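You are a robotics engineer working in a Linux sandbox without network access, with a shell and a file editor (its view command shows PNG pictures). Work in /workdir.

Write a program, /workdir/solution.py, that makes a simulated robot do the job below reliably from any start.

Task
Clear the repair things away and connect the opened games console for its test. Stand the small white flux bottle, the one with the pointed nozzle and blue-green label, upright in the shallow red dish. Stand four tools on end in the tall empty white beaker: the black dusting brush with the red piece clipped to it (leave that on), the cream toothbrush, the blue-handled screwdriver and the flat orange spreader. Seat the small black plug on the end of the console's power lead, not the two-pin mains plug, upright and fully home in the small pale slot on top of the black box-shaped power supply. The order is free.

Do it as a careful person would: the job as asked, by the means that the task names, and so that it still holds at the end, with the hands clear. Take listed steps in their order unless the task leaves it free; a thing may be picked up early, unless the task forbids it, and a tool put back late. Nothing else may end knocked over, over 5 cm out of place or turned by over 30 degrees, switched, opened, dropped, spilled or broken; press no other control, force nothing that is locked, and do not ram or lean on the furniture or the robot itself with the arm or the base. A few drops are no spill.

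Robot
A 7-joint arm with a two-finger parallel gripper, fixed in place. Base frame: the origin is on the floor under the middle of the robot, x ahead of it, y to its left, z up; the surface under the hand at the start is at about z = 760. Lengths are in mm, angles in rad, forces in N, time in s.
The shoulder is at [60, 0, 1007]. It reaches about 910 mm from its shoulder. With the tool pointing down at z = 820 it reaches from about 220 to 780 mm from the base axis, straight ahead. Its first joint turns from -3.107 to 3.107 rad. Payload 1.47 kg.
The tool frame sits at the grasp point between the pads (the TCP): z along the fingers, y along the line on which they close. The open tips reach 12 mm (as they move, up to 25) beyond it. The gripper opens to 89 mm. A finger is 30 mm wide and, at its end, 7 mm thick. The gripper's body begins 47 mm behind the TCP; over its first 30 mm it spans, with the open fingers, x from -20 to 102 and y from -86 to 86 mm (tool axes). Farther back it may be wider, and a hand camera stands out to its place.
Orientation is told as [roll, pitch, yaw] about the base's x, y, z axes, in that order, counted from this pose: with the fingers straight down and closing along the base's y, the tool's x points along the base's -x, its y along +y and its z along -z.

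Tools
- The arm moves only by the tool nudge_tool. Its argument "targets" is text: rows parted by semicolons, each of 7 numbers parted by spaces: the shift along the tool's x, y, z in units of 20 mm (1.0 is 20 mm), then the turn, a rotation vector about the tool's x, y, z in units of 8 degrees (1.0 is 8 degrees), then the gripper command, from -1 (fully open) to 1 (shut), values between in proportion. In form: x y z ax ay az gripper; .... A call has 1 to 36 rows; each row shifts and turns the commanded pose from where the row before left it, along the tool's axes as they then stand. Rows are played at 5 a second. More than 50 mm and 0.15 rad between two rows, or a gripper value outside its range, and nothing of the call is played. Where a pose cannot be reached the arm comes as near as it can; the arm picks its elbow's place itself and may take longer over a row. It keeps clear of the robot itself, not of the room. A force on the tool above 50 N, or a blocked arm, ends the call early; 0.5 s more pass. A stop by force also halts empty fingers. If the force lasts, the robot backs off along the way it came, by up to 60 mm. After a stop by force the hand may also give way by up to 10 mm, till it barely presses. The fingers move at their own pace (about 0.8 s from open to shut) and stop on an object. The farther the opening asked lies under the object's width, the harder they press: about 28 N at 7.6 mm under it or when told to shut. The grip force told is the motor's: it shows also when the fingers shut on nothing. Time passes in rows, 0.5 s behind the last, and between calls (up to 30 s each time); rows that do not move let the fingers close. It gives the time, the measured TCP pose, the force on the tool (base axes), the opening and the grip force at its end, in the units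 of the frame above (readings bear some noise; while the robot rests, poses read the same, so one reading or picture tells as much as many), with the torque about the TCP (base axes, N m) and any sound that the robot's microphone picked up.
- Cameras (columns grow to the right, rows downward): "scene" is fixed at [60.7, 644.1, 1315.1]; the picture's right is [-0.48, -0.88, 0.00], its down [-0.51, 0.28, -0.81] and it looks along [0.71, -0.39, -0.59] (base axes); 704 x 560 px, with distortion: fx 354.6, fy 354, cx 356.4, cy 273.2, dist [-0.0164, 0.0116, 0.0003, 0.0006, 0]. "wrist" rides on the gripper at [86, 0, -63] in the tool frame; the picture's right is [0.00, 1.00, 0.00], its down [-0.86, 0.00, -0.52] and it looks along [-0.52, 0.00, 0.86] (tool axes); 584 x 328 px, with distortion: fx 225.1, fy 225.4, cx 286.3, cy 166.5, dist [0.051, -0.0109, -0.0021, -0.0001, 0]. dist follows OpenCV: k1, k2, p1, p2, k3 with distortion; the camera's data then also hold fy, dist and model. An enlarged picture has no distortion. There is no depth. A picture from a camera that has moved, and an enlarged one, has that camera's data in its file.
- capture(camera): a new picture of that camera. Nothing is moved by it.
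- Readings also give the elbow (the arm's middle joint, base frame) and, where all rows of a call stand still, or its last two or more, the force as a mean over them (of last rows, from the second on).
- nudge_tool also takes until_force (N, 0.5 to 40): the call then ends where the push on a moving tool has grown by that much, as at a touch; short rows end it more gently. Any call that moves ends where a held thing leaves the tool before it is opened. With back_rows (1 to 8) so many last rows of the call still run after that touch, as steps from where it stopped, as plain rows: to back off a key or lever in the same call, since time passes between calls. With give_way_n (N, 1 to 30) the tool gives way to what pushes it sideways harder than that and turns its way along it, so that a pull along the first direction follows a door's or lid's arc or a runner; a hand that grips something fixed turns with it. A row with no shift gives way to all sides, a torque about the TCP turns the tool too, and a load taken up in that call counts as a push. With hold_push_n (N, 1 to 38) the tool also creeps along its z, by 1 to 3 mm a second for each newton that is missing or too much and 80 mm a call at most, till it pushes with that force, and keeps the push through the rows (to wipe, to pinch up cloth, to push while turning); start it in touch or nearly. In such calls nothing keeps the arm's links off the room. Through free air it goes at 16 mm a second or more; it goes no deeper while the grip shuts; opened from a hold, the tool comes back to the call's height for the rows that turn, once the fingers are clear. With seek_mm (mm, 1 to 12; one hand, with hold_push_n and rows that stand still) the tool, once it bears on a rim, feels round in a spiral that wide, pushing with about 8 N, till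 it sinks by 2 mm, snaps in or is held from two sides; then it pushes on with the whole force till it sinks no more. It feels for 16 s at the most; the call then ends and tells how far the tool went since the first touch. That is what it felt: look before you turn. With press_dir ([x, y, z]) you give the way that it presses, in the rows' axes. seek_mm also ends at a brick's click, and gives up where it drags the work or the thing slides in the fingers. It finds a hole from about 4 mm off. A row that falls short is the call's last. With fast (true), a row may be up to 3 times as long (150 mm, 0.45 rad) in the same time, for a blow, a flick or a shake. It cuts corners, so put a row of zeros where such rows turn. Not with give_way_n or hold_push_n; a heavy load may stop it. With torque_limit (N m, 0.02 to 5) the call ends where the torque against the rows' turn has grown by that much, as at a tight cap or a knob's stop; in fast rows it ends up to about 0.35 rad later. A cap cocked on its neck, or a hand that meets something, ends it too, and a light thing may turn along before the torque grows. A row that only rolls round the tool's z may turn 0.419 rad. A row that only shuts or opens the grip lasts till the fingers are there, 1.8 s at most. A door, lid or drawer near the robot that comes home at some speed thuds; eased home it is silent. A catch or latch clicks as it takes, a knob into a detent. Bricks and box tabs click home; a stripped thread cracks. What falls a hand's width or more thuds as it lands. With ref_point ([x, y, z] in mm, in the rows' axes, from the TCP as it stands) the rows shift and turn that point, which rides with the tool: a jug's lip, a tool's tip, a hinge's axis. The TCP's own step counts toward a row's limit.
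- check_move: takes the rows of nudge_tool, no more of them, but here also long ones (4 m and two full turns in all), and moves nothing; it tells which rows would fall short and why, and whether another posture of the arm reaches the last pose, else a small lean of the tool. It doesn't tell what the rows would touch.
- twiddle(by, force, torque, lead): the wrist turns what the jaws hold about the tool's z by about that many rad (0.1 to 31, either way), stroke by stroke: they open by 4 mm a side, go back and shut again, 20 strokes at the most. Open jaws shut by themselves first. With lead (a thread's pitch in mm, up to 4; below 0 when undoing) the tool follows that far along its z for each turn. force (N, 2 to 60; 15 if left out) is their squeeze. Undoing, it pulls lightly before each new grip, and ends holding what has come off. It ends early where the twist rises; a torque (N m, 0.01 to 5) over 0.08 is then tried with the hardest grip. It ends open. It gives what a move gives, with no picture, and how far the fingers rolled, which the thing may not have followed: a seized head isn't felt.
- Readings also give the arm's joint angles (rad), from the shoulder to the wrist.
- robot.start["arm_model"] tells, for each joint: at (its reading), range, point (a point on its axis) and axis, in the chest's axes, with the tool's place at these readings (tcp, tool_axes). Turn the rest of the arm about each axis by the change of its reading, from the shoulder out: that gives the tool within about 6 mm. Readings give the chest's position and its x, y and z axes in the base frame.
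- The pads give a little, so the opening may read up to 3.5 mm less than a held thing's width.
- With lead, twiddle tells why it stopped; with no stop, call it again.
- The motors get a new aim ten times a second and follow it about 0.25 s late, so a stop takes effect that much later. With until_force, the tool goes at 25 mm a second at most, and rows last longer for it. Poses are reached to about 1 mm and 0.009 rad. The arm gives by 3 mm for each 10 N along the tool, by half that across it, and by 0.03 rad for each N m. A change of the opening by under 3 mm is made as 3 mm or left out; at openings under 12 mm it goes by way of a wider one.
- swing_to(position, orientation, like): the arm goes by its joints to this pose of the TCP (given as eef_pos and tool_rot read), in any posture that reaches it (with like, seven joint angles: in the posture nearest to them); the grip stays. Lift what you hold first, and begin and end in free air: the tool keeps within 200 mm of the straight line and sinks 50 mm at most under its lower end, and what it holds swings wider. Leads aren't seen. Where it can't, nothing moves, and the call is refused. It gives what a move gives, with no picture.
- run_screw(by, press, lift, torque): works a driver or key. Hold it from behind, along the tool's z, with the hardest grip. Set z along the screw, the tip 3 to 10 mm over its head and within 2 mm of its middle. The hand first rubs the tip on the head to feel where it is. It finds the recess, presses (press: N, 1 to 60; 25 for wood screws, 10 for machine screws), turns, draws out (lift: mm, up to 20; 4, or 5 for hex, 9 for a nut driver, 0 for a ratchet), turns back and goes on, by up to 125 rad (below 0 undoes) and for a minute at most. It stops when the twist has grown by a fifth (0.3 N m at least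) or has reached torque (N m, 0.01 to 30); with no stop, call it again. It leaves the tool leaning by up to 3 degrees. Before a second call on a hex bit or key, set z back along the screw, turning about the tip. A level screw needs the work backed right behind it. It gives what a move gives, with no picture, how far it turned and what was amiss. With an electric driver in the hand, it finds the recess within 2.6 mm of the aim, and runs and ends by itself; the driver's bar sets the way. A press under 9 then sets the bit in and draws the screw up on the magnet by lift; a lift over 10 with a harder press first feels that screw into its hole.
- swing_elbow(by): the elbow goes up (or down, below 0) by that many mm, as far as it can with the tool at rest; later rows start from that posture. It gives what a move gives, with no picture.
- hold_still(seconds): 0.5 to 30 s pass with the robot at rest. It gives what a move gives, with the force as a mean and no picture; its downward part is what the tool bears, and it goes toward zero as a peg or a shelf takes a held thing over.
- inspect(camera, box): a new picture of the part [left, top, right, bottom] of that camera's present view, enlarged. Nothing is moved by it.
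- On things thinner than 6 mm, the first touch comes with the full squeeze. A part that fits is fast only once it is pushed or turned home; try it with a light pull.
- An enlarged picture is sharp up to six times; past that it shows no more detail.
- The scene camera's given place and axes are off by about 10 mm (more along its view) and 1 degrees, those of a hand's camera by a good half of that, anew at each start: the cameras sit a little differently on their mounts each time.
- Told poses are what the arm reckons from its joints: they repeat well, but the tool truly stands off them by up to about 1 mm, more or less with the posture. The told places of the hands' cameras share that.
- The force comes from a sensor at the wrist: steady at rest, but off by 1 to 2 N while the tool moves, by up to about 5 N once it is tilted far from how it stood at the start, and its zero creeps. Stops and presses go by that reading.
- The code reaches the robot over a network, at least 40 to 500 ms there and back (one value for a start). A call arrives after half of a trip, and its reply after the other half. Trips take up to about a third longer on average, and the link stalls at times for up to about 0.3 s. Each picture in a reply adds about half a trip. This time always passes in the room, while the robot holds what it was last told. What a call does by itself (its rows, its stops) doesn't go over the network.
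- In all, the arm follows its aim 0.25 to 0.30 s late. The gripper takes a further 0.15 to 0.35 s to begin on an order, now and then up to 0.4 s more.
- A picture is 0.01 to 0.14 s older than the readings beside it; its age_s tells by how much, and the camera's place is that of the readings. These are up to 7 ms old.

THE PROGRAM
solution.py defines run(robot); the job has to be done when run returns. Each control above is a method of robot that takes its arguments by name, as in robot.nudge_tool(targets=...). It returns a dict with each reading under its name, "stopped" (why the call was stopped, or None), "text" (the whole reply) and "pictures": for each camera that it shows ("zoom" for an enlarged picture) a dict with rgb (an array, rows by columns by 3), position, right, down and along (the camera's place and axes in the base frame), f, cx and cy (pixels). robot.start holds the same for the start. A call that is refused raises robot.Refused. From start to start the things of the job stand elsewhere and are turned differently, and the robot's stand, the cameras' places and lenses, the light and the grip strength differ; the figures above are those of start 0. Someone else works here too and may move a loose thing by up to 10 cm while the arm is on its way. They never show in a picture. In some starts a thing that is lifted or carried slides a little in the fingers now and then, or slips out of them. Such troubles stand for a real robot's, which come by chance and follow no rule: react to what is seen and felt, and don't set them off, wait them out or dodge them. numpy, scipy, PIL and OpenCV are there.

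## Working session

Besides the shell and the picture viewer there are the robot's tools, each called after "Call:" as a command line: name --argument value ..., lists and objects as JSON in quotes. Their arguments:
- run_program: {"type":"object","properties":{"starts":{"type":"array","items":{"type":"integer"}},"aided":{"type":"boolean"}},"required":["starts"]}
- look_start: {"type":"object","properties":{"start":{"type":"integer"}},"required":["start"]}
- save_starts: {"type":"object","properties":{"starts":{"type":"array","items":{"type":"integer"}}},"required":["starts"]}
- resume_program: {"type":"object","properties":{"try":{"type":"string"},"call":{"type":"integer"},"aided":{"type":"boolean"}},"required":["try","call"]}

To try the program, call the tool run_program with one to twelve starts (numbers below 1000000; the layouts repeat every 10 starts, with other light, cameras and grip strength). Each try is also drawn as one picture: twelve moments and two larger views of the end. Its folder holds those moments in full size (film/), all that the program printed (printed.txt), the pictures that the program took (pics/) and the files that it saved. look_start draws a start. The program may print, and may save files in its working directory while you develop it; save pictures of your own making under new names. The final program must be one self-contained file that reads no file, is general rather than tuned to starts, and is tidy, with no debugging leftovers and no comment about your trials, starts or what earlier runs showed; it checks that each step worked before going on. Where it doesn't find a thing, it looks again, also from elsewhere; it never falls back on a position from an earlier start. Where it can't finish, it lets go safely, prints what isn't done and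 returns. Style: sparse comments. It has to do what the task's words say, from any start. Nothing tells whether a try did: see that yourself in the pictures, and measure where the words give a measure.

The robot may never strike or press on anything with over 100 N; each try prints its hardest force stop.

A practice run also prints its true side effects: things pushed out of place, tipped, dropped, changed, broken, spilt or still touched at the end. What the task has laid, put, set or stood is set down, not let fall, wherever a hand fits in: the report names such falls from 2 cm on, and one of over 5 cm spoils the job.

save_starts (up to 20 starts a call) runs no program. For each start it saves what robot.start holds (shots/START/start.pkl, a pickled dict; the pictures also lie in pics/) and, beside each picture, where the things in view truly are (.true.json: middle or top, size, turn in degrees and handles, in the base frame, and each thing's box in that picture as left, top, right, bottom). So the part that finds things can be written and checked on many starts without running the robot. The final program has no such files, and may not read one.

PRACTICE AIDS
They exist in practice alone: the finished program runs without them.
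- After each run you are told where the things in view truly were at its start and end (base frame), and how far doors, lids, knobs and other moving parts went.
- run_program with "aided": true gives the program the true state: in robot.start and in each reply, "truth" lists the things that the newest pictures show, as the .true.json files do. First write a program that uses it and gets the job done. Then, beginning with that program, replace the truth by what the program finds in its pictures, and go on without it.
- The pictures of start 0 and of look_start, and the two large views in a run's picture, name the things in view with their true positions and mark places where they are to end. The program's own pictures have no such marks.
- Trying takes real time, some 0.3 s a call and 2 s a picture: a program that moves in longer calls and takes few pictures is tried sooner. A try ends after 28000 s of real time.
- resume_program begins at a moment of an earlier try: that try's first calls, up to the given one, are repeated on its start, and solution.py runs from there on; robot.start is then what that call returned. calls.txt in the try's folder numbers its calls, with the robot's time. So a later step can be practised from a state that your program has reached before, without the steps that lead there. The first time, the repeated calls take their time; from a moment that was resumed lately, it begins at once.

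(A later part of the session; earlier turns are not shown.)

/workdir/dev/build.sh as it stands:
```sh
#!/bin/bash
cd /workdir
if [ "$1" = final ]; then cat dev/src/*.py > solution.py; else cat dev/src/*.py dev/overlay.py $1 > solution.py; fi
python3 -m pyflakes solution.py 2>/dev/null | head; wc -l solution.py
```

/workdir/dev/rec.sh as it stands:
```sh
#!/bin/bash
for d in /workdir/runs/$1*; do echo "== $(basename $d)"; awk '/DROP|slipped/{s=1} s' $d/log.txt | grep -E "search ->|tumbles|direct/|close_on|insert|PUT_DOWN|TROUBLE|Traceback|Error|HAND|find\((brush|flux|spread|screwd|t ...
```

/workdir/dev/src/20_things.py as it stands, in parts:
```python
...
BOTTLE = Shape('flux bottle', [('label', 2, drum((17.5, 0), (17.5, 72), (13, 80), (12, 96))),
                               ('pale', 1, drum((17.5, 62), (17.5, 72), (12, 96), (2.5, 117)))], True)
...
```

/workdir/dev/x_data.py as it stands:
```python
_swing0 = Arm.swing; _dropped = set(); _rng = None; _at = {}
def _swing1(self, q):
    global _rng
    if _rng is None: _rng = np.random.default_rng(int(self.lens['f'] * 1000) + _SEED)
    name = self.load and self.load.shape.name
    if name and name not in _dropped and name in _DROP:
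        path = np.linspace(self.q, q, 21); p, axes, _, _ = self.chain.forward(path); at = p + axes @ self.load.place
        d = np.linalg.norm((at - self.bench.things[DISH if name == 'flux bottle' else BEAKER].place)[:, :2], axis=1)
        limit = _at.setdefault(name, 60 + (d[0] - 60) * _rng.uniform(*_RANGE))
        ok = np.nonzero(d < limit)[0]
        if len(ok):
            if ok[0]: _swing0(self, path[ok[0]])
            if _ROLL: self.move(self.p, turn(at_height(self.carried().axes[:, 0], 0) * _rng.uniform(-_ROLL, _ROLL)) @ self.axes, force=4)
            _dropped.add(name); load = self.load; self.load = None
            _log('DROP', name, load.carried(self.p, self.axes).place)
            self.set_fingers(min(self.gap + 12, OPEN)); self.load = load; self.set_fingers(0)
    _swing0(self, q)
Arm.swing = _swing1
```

Call:
run_program --starts '[50,51,52,59,54,56]' --aided true

```text
start 50: the program ran to its end; ended at 257 s after 128 calls; force stops 0; side effects: none; picture: runs/028_start50/film.png
truly, at the start (base frame, mm): flux bottle middle [560.0, 663.0, 803.0], turned -145.0 degrees; screw dish top [740.0, 110.0, 764.0], turned -90.0 degrees; dusting brush middle [868.0, 241.0, 769.0], turned -81.0 degrees; water beaker middle [460.0, 138.0, 825.0], turned -8.0 degrees; toothbrush middle [349.0, 53.0, 767.0], turned -104.0 degrees; torx screwdriver middle [401.0, 537.0, 767.0], turned -45.0 degrees; paste spreader middle [378.0, 388.0, 764.0], turned -8.0 degrees; console lead plug middle [738.0, 277.0, 771.0], turned -89.0 degrees; console power supply middle [610.0, 255.0, 784.0], turned 180.0 degrees; alcohol bottle cap middle [574.0, 472.0, 924.0], turned -89.0 degrees; 12 V key middle [570.0, 258.0, 810.0], slid to -0.0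 (shut 0.0, open 2.0); isopropyl alcohol bottle middle [574.0, 472.0, 844.0], turned -89.0 degrees
truly, at the end (base frame, mm): flux bottle middle [560.0, 663.0, 803.0], turned -145.0 degrees; screw dish top [740.0, 110.0, 764.0], turned -90.0 degrees; dusting brush middle [456.0, 140.0, 826.0], turned 15.0 degrees; water beaker middle [460.0, 138.0, 825.0], turned -8.0 degrees; toothbrush middle [349.0, 53.0, 767.0], turned -104.0 degrees; torx screwdriver middle [401.0, 537.0, 767.0], turned -45.0 degrees; paste spreader middle [378.0, 388.0, 764.0], turned -8.0 degrees; console lead plug middle [738.0, 277.0, 771.0], turned -89.0 degrees; console power supply middle [610.0, 255.0, 784.0], turned -180.0 degrees; keycap puller middle [440.0, 141.0, 854.0], turned 15.0 degrees; 12 V key middle [570.0, 258.0, 810.0], slid to -0.0 (shut 0.0, open 2.0); soldering iron lead middle [580.0, -6.0, 769.0]; soldering station power key middle [690.0, 28.0, 846.0], slid to -0.0 (shut 0.0, open 2.0); practice board middle [655.0, 155.0, 770.0], turned -90.0 degrees; temperature dial middle [732.0, -24.0, 853.0], turned to -120.0 degrees (shut -120.0, open 120.0); soldering station middle [720.0, 0.0, 802.0], turned -90.0 degrees
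truly, parts that move: 12 V key slides from 0 (shut) to 2 (open) mm: -0 at the start, -0 to -0 on the way, -0 at the end; resistor box lid turns from 0 (shut) to 105 (open) degrees: -0 at the start, -0 to -0 on the way, -0 at the end; cooling fan rotor turns from 0 (shut) to 360 (open) degrees: -0 at the start, -0 to -0 on the way, -0 at the end; soldering station power key slides from 0 (shut) to 2 (open) mm: -0 at the start, -0 to -0 on the way, -0 at the end; temperature dial turns from -120 (shut) to 120 (open) degrees: -120 at the start, -120 to -120 on the way, -120 at the end; brass wool slides from 0 (shut) to 12 (open) mm: -0 at the start, -0 to -0 on the way, -0 at the end
Trouble: the brush slipped out of the fingers.
All done.

start 51: the program ran to its end; ended at 173 s after 93 calls; force stops 0; side effects: none; picture: runs/028_start51/film.png
truly, at the start (base frame, mm): flux bottle middle [543.0, 535.0, 803.0], turned -104.0 degrees; screw dish top [690.0, -90.0, 764.0], turned -90.0 degrees; dusting brush middle [818.0, 41.0, 769.0], turned -81.0 degrees; water beaker middle [402.0, -281.0, 825.0], turned 127.0 degrees; toothbrush middle [318.0, 20.0, 767.0], turned 154.0 degrees; torx screwdriver middle [447.0, 290.0, 767.0], turned -109.0 degrees; paste spreader middle [394.0, -136.0, 764.0], turned 18.0 degrees; console lead plug middle [688.0, 77.0, 771.0], turned -89.0 degrees; console power supply middle [560.0, 55.0, 784.0], turned 180.0 degrees; 12 V key middle [520.0, 58.0, 810.0], slid to -0.0 (shut 0.0, open 2.0); soldering station power key middle [640.0, -172.0, 846.0], slid to -0.0 (shut 0.0, open 2.0); soldering iron lead middle [530.0, -206.0, 769.0]; alcohol bottle cap middle [524.0, 272.0, 924.0], turned -89.0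 degrees; practice board middle [605.0, -45.0, 770.0], turned -90.0 degrees; temperature dial middle [682.0, -224.0, 853.0], turned to -120.0 degrees (shut -120.0, open 120.0)
truly, at the end (base frame, mm): flux bottle middle [543.0, 535.0, 803.0], turned -104.0 degrees; screw dish top [690.0, -90.0, 764.0], turned -90.0 degrees; dusting brush middle [402.0, -276.0, 826.0], turned -48.0 degrees; water beaker middle [402.0, -281.0, 825.0], turned 127.0 degrees; toothbrush middle [318.0, 20.0, 767.0], turned 154.0 degrees; torx screwdriver middle [447.0, 290.0, 767.0], turned -109.0 degrees; paste spreader middle [394.0, -136.0, 764.0], turned 18.0 degrees; console lead plug middle [688.0, 77.0, 771.0], turned -89.0 degrees; console power supply middle [560.0, 55.0, 784.0], turned 180.0 degrees; keycap puller middle [392.0, -262.0, 854.0], turned -48.0 degrees; soldering iron lead middle [530.0, -206.0, 769.0]; soldering station power key middle [640.0, -172.0, 846.0], slid to -0.0 (shut 0.0, open 2.0); soldering iron middle [657.0, -315.0, 800.0], turned 0.0 degrees; temperature dial middle [682.0, -224.0, 853.0], turned to -120.0 degrees (shut -120.0, open 120.0); brass wool middle [620.0, -410.0, 782.0], slid to -0.0 (shut 0.0, open 12.0); brass wool tip cleaner middle [620.0, -410.0, 774.0], turned -90.0 degrees
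truly, parts that move: 12 V key slides from 0 (shut) to 2 (open) mm: -0 at the start, -0 to -0 on the way, -0 at the end; soldering station power key slides from 0 (shut) to 2 (open) mm: -0 at the start, -0 to -0 on the way, -0 at the end; temperature dial turns from -120 (shut) to 120 (open) degrees: -120 at the start, -120 to -120 on the way, -120 at the end; brass wool slides from 0 (shut) to 12 (open) mm: -0 at the start, -0 to -0 on the way, -0 at the end; cooling fan rotor turns from 0 (shut) to 360 (open) degrees: -0 at the start, -0 to -0 on the way, -0 at the end; resistor box lid turns from 0 (shut) to 105 (open) degrees: -0 at the start, -0 to -0 on the way, -0 at the end; near box latch turns from 0 (shut) to 90 (open) degrees: -0 at the start, -0 to -0 on the way, -0 at the end
Trouble: the brush slipped out of the fingers.
All done.

start 52: the program ran to its end; ended at 254 s after 122 calls; force stops 0; side effects: none; picture: runs/028_start52/film.png
truly, at the start (base frame, mm): flux bottle middle [373.0, 487.0, 803.0], turned -122.0 degrees; screw dish top [740.0, 60.0, 764.0], turned -90.0 degrees; dusting brush middle [868.0, 191.0, 769.0], turned -81.0 degrees; water beaker middle [358.0, -92.0, 825.0], turned -53.0 degrees; toothbrush middle [410.0, 155.0, 767.0], turned -90.0 degrees; torx screwdriver middle [373.0, 607.0, 767.0], turned 110.0 degrees; paste spreader middle [301.0, 346.0, 764.0], turned -87.0 degrees; console lead plug middle [738.0, 227.0, 771.0], turned -89.0 degrees; console power supply middle [610.0, 205.0, 784.0], turned 180.0 degrees; soldering iron lead middle [580.0, -56.0, 769.0]; soldering station power key middle [690.0, -22.0, 846.0], slid to -0.0 (shut 0.0, open 2.0); temperature dial middle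 [732.0, -74.0, 853.0], turned to -120.0 degrees (shut -120.0, open 120.0); soldering iron middle [707.0, -165.0, 800.0], turned 0.0 degrees; 12 V key middle [570.0, 208.0, 810.0], slid to -0.0 (shut 0.0, open 2.0)
truly, at the end (base frame, mm): flux bottle middle [373.0, 487.0, 803.0], turned -122.0 degrees; screw dish top [740.0, 60.0, 764.0], turned -90.0 degrees; dusting brush middle [359.0, -96.0, 826.0], turned 44.0 degrees; water beaker middle [359.0, -94.0, 825.0], turned -54.0 degrees; toothbrush middle [410.0, 155.0, 767.0], turned -90.0 degrees; torx screwdriver middle [373.0, 607.0, 767.0], turned 110.0 degrees; paste spreader middle [301.0, 346.0, 764.0], turned -87.0 degrees; console lead plug middle [738.0, 227.0, 771.0], turned -89.0 degrees; console power supply middle [610.0, 205.0, 784.0], turned 180.0 degrees; keycap puller middle [334.0, -97.0, 846.0], turned 44.0 degrees; soldering iron lead middle [580.0, -56.0, 769.0]; soldering station power key middle [690.0, -22.0, 846.0], slid to -0.0 (shut 0.0, open 2.0); 12 V key middle [570.0, 208.0, 810.0], slid to -0.0 (shut 0.0, open 2.0); temperature dial middle [732.0, -74.0, 853.0], turned to -120.0 degrees (shut -120.0, open 120.0); practice board middle [655.0, 105.0, 770.0], turned -90.0 degrees; soldering iron middle [707.0, -165.0, 800.0], turned 0.0 degrees
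truly, parts that move: soldering station power key slides from 0 (shut) to 2 (open) mm: -0 at the start, -0 to -0 on the way, -0 at the end; temperature dial turns from -120 (shut) to 120 (open) degrees: -120 at the start, -120 to -120 on the way, -120 at the end; 12 V key slides from 0 (shut) to 2 (open) mm: -0 at the start, -0 to -0 on the way, -0 at the end; brass wool slides from 0 (shut) to 12 (open) mm: -0 at the start, -0 to -0 on the way, -0 at the end; cooling fan rotor turns from 0 (shut) to 360 (open) degrees: -0 at the start, -0 to -0 on the way, -0 at the end; resistor box lid turns from 0 (shut) to 105 (open) degrees: -0 at the start, -0 to -0 on the way, -0 at the end; near box latch turns from 0 (shut) to 90 (open) degrees: -0 at the start, -0 to -0 on the way, -0 at the end
Trouble: the brush slipped out of the fingers.
All done.

start 59: the program ran to its end; ended at 173 s after 91 calls; force stops 0; side effects: none; picture: runs/028_start59/film.png
truly, at the start (base frame, mm): flux bottle middle [357.0, 640.0, 803.0], turned 113.0 degrees; screw dish top [690.0, 60.0, 764.0], turned -90.0 degrees; dusting brush middle [818.0, 191.0, 769.0], turned -81.0 degrees; water beaker middle [354.0, -125.0, 825.0], turned -86.0 degrees; toothbrush middle [268.0, 211.0, 767.0], turned -122.0 degrees; torx screwdriver middle [419.0, 496.0, 767.0], turned 132.0 degrees; paste spreader middle [308.0, 372.0, 764.0], turned 79.0 degrees; console lead plug middle [688.0, 227.0, 771.0], turned -89.0 degrees; console power supply middle [560.0, 205.0, 784.0], turned 180.0 degrees; alcohol bottle cap middle [524.0, 422.0, 924.0], turned -89.0 degrees; isopropyl alcohol bottle middle [524.0, 422.0, 844.0], turned -89.0 degrees; 12 V key middle [520.0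, 208.0, 810.0], slid to -0.0 (shut 0.0, open 2.0); console front cover middle [580.0, 401.0, 785.0], turned -90.0 degrees; cooling fan rotor middle [675.0, 363.0, 813.0], turned to -0.0 degrees (shut 0.0, open 360.0); flux bottle nozzle cap middle [357.0, 640.0, 857.0], turned 113.0 degrees
truly, at the end (base frame, mm): flux bottle middle [357.0, 640.0, 803.0], turned 113.0 degrees; screw dish top [690.0, 60.0, 764.0], turned -90.0 degrees; dusting brush middle [359.0, -129.0, 827.0], turned -139.0 degrees; water beaker middle [354.0, -125.0, 825.0], turned -86.0 degrees; toothbrush middle [268.0, 211.0, 767.0], turned -122.0 degrees; torx screwdriver middle [419.0, 496.0, 767.0], turned 132.0 degrees; paste spreader middle [308.0, 372.0, 764.0], turned 79.0 degrees; console lead plug middle [688.0, 227.0, 771.0], turned -89.0 degrees; console power supply middle [560.0, 205.0, 784.0], turned 180.0 degrees; keycap puller middle [373.0, -116.0, 853.0], turned -139.0 degrees; soldering iron lead middle [530.0, -56.0, 769.0]; soldering station power key middle [640.0, -22.0, 846.0], slid to -0.0 (shut 0.0, open 2.0); temperature dial middle [682.0, -74.0, 853.0], turned to -120.0 degrees (shut -120.0, open 120.0); soldering iron middle [657.0, -165.0, 800.0], turned 0.0 degrees; soldering station middle [670.0, -50.0, 802.0], turned -90.0 degrees; 12 V key middle [520.0, 208.0, 810.0], slid to -0.0 (shut 0.0, open 2.0)
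truly, parts that move: 12 V key slides from 0 (shut) to 2 (open) mm: -0 at the start, -0 to -0 on the way, -0 at the end; cooling fan rotor turns from 0 (shut) to 360 (open) degrees: -0 at the start, -0 to -0 on the way, -0 at the end; resistor box lid turns from 0 (shut) to 105 (open) degrees: -0 at the start, -0 to -0 on the way, -0 at the end; soldering station power key slides from 0 (shut) to 2 (open) mm: -0 at the start, -0 to -0 on the way, -0 at the end; temperature dial turns from -120 (shut) to 120 (open) degrees: -120 at the start, -120 to -120 on the way, -120 at the end; brass wool slides from 0 (shut) to 12 (open) mm: -0 at the start, -0 to -0 on the way, -0 at the end; near box latch turns from 0 (shut) to 90 (open) degrees: -0 at the start, -0 to -0 on the way, -0 at the end
Trouble: the brush slipped out of the fingers.
All done.

start 54: the program ran to its end; ended at 205 s after 101 calls; force stops 0; side effects: none; picture: runs/028_start54/film.png
truly, at the start (base frame, mm): flux bottle middle [505.0, 557.0, 803.0], turned 111.0 degrees; screw dish top [690.0, 110.0, 764.0], turned -90.0 degrees; dusting brush middle [818.0, 241.0, 769.0], turned -81.0 degrees; water beaker middle [371.0, 43.0, 825.0], turned 10.0 degrees; toothbrush middle [309.0, 340.0, 767.0], turned 162.0 degrees; torx screwdriver middle [420.0, 539.0, 767.0], turned -53.0 degrees; paste spreader middle [257.0, 131.0, 764.0], turned 79.0 degrees; console lead plug middle [688.0, 277.0, 771.0], turned -89.0 degrees; console power supply middle [560.0, 255.0, 784.0], turned 180.0 degrees; alcohol bottle cap middle [524.0, 472.0, 924.0], turned -89.0 degrees; 12 V key middle [520.0, 258.0, 810.0], slid to -0.0 (shut 0.0, open 2.0); isopropyl alcohol bottle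 middle [524.0, 472.0, 844.0], turned -89.0 degrees; flux bottle nozzle cap middle [505.0, 557.0, 857.0], turned 111.0 degrees
truly, at the end (base frame, mm): flux bottle middle [505.0, 557.0, 803.0], turned 111.0 degrees; screw dish top [690.0, 110.0, 764.0], turned -90.0 degrees; dusting brush middle [373.0, 41.0, 826.0], turned 51.0 degrees; water beaker middle [371.0, 43.0, 825.0], turned 10.0 degrees; toothbrush middle [309.0, 340.0, 767.0], turned 162.0 degrees; torx screwdriver middle [420.0, 539.0, 767.0], turned -53.0 degrees; paste spreader middle [257.0, 131.0, 764.0], turned 79.0 degrees; console lead plug middle [688.0, 277.0, 771.0], turned -89.0 degrees; console power supply middle [560.0, 255.0, 784.0], turned 180.0 degrees; keycap puller middle [347.0, 37.0, 845.0], turned 51.0 degrees; soldering iron lead middle [530.0, -6.0, 769.0]; 12 V key middle [520.0, 258.0, 810.0], slid to -0.0 (shut 0.0, open 2.0); soldering station power key middle [640.0, 28.0, 846.0], slid to -0.0 (shut 0.0, open 2.0); practice board middle [605.0, 155.0, 770.0], turned -90.0 degrees; temperature dial middle [682.0, -24.0, 853.0], turned to -120.0 degrees (shut -120.0, open 120.0); soldering station middle [670.0, 0.0, 802.0], turned -90.0 degrees
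truly, parts that move: 12 V key slides from 0 (shut) to 2 (open) mm: -0 at the start, -0 to -0 on the way, -0 at the end; resistor box lid turns from 0 (shut) to 105 (open) degrees: -0 at the start, -0 to -0 on the way, -0 at the end; near box latch turns from 0 (shut) to 90 (open) degrees: -0 at the start, -0 to -0 on the way, -0 at the end; cooling fan rotor turns from 0 (shut) to 360 (open) degrees: -0 at the start, -0 to -0 on the way, -0 at the end; soldering station power key slides from 0 (shut) to 2 (open) mm: -0 at the start, -0 to -0 on the way, -0 at the end; temperature dial turns from -120 (shut) to 120 (open) degrees: -120 at the start, -120 to -120 on the way, -120 at the end; brass wool slides from 0 (shut) to 12 (open) mm: -0 at the start, -0 to -0 on the way, -0 at the end
Trouble: the brush slipped out of the fingers.
All done.

start 56: the program ran to its end; ended at 185 s after 93 calls; force stops 0; side effects: none; picture: runs/028_start56/film.png
truly, at the start (base frame, mm): flux bottle middle [375.0, 545.0, 803.0], turned 111.0 degrees; screw dish top [690.0, 160.0, 764.0], turned -90.0 degrees; dusting brush middle [818.0, 291.0, 769.0], turned -81.0 degrees; water beaker middle [390.0, -61.0, 825.0], turned 47.0 degrees; toothbrush middle [285.0, 356.0, 767.0], turned 155.0 degrees; torx screwdriver middle [335.0, 715.0, 767.0], turned 142.0 degrees; paste spreader middle [411.0, 202.0, 764.0], turned 79.0 degrees; console lead plug middle [688.0, 327.0, 771.0], turned -89.0 degrees; console power supply middle [560.0, 305.0, 784.0], turned 180.0 degrees; alcohol bottle cap middle [524.0, 522.0, 924.0], turned -89.0 degrees; 12 V key middle [520.0, 308.0, 810.0], slid to -0.0 (shut 0.0, open 2.0); flux bottle nozzle cap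 middle [375.0, 545.0, 857.0], turned 111.0 degrees; isopropyl alcohol bottle middle [524.0, 522.0, 844.0], turned -89.0 degrees; console front cover middle [580.0, 501.0, 785.0], turned -90.0 degrees
truly, at the end (base frame, mm): flux bottle middle [375.0, 545.0, 803.0], turned 111.0 degrees; screw dish top [686.0, 159.0, 764.0], turned -84.0 degrees; dusting brush middle [395.0, -63.0, 826.0], turned -153.0 degrees; water beaker middle [390.0, -61.0, 825.0], turned 48.0 degrees; toothbrush middle [285.0, 356.0, 767.0], turned 155.0 degrees; torx screwdriver middle [335.0, 715.0, 767.0], turned 142.0 degrees; paste spreader middle [411.0, 202.0, 764.0], turned 79.0 degrees; console lead plug middle [688.0, 327.0, 771.0], turned -89.0 degrees; console power supply middle [560.0, 305.0, 784.0], turned 180.0 degrees; keycap puller middle [411.0, -57.0, 854.0], turned -153.0 degrees; soldering iron lead middle [530.0, 44.0, 769.0]; soldering station power key middle [640.0, 78.0, 846.0], slid to -0.0 (shut 0.0, open 2.0); soldering iron middle [657.0, -65.0, 800.0], turned 0.0 degrees; temperature dial middle [682.0, 26.0, 853.0], turned to -120.0 degrees (shut -120.0, open 120.0); brass wool middle [620.0, -160.0, 782.0], slid to -0.0 (shut 0.0, open 12.0); soldering station middle [670.0, 50.0, 802.0], turned -90.0 degrees
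truly, parts that move: 12 V key slides from 0 (shut) to 2 (open) mm: -0 at the start, -0 to -0 on the way, -0 at the end; resistor box lid turns from 0 (shut) to 105 (open) degrees: -0 at the start, -0 to -0 on the way, -0 at the end; cooling fan rotor turns from 0 (shut) to 360 (open) degrees: -0 at the start, -0 to -0 on the way, -0 at the end; soldering station power key slides from 0 (shut) to 2 (open) mm: -0 at the start, -0 to -0 on the way, -0 at the end; temperature dial turns from -120 (shut) to 120 (open) degrees: -120 at the start, -120 to -120 on the way, -120 at the end; extractor rotor turns from 0 (shut) to 360 (open) degrees: -0.3 at the start, -0.3 to -0.3 on the way, -0.3 at the end; brass wool slides from 0 (shut) to 12 (open) mm: -0 at the start, -0 to -0 on the way, -0 at the end
Trouble: the brush slipped out of the fingers.
All done.
```

```bash
cd /workdir; dev/rec.sh 028 175 | grep -v "find(" 
```

```text
== 028_start50
 bring TROUBLE the brush slipped out of the fingers
 tumbles [8]brush yaw 15 pitch 2 sc 0.59 TUMBLED mid [683.9 176.6 789.8] tilt 3 TRUE [690, 182, 789] yaw -74.0 tilt 0
 search -> brush yaw 16 sc 0.69 TUMBLED mid [684.8 177.1 790. ] tilt 0 TRUE [690, 182, 789] yaw -74.0 tilt 0 z [780, 799]
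 direct/turning [(4.1), (0.6)]
 close_on(z[ 0.17 0.05 -0.98] cost 0.5 grip[55. 10.7 1.5] face 0 dir 0 (10, -8, 0) qNone) -> True [0.1s]
PUT_DOWN (#83)
 close_on(z[ 0.38 0.15 -0.91] cost 0.4 grip[-37. 0. 2.] face 0 dir 0.0 (24, 4, 0) qNone) -> True [0.1s]
 HAND v26 brush  [-1.8 5.4 1. ] tilt true 2 est 1
 insert(z[-0.05 -0.88 -0.48] cost 3.7 goal [ -0. -7.2 125.7] drop 25 side 270 c2.4) -> True [0.0s]
== 028_start51
 bring TROUBLE the brush slipped out of the fingers
 tumbles [8]brush yaw 14 pitch 1 sc 0.56 TUMBLED mid [ 572.5 -129.4 775.2] tilt 1 TRUE [579, -125, 774] yaw -75.0 tilt 4
 search -> brush yaw 13 sc 0.54 TRUE [579, -125, 774] yaw -75.0 tilt 4 z [760, 789]
 direct/turning [(0.2), (11.5)]
 close_on(z[ 0.47 0.16 -0.87] cost 0.0 grip[-37. 0. 2.] face 0 dir 0.0 (30, 4, 0) qNone) -> True [0.1s]
 HAND v20 brush  [0.2 0.5 5.4] tilt true 4 est 5
 insert(z[-0.72 -0.38 -0.57] cost 2.8 goal [ -6.2 -3.6 125.7] drop 25 side 210 c2.4) -> True [0.0s]
== 028_start52
 bring TROUBLE the brush slipped out of the fingers
 tumbles [8]brush yaw 125 pitch -4 sc 0.62 TUMBLED mid [485.6 178.5 776.7] tilt 172 TRUE [465, 182, 776] yaw -145.0 tilt 173
 search -> brush yaw 126 pitch -5 sc 0.72 TUMBLED mid [484.8 179. 774.9] tilt 173 TRUE [465, 182, 776] yaw -145.0 tilt 173 z [758, 794]
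 direct/turning [(5.8), (0.2)]
 close_on(z[ 0.03 -0.07 -1. ] cost 0.1 grip[65.8 12.8 16.5] face 180 dir 180 (10, 0, 0) qNone) -> True [0.1s]
PUT_DOWN (#82)
 close_on(z[ 0.5 0.05 -0.87] cost 0.0 grip[-37. 0. 17.] face 180 dir 0.0 (30, 0, 0) qNone) -> True [0.1s]
 HAND v25 brush  [ 3.6 2.3 -8. ] tilt true 176 est 175
 insert(z[-0.57 0.59 -0.58] cost 2.0 goal [ 8.7 -8.7 121.4] drop 19 side 495 c1.4) -> True [0.0s]
== 028_start54
 bring TROUBLE the brush slipped out of the fingers
 tumbles [8]brush yaw -19 pitch -7 sc 0.61 TUMBLED mid [541.7 133.1 778.3] tilt 172 TRUE [550, 127, 776] yaw 71.0 tilt 173
 search -> brush yaw -19 pitch -4 sc 0.68 TUMBLED mid [542.5 130.9 775.6] tilt 175 TRUE [550, 127, 776] yaw 71.0 tilt 173 z [758, 794]
 direct/turning [(4.9), (7.6)]
 close_on(z[ 0.43 -0.19 -0.88] cost 0.5 grip[-37. 0. 17.] face 180 dir 0.0 (24, -4, 0) qNone) -> True [0.1s]
 HAND v23 brush  [3.4 1.8 2.4] tilt true 175 est 176
 insert(z[-0.71 0.51 -0.49] cost 3.9 goal [ 10.2 -5.9 127.4] drop 25 side 510 c2.4) -> True [0.0s]
== 028_start56
 bring TROUBLE the brush slipped out of the fingers
 tumbles [8]brush yaw -38 pitch 1 sc 0.57 TUMBLED mid [553.4 161.9 773.2] tilt 5 TRUE [555, 142, 772] yaw -128.0 tilt 3
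 search -> brush yaw -38 sc 0.53 TRUE [555, 142, 772] yaw -128.0 tilt 3 z [760, 783]
 direct/turning [(0.2), (7.7)]
 close_on(z[ 0.4 -0.3 -0.87] cost 0.0 grip[-37. 0. 2.] face 0 dir 0.0 (30, 0, 0) qNone) -> True [0.1s]
 HAND v20 brush  [-0.4 -0. 2.3] tilt true 5 est 5
 insert(z[-0.19 0.8 -0.57] cost 2.3 goal [ -1.7 6.4 119.7] drop 19 side 465 c1.4) -> True [0.0s]
== 028_start59
 bring TROUBLE the brush slipped out of the fingers
 tumbles [8]brush yaw -23 pitch -4 sc 0.54 TUMBLED mid [552.9 73. 774.7] tilt 4 TRUE [556, 56, 776] yaw -115.0 tilt 6
 search -> brush yaw -24 sc 0.48 TRUE [556, 56, 776] yaw -115.0 tilt 6 z [759, 792]
 direct/turning [(0.2), None]
 close_on(z[ 0.44 -0.23 -0.87] cost 0.0 grip[-37. 0. 2.] face 0 dir 0.0 (30, -4, 0) qNone) -> True [0.1s]
 HAND v20 brush  [2. 1.1 4.9] tilt true 2 est 5
 insert(z[-0.41 0.71 -0.57] cost 2.6 goal [ -2.7 6.1 119.4] drop 19 side 480 c2.0) -> True [0.0s]
```

```bash
cd /workdir; cat > dev/x_collect.py <<'EOF'
_DROP = ('flux bottle',); _SEED = 3; _RANGE = (.1, .9); _ROLL = 0
ORDER = (BOTTLE,)
EOF
dev/build.sh "dev/x_data.py dev/x_collect.py"
```

```text
1689 solution.py
```

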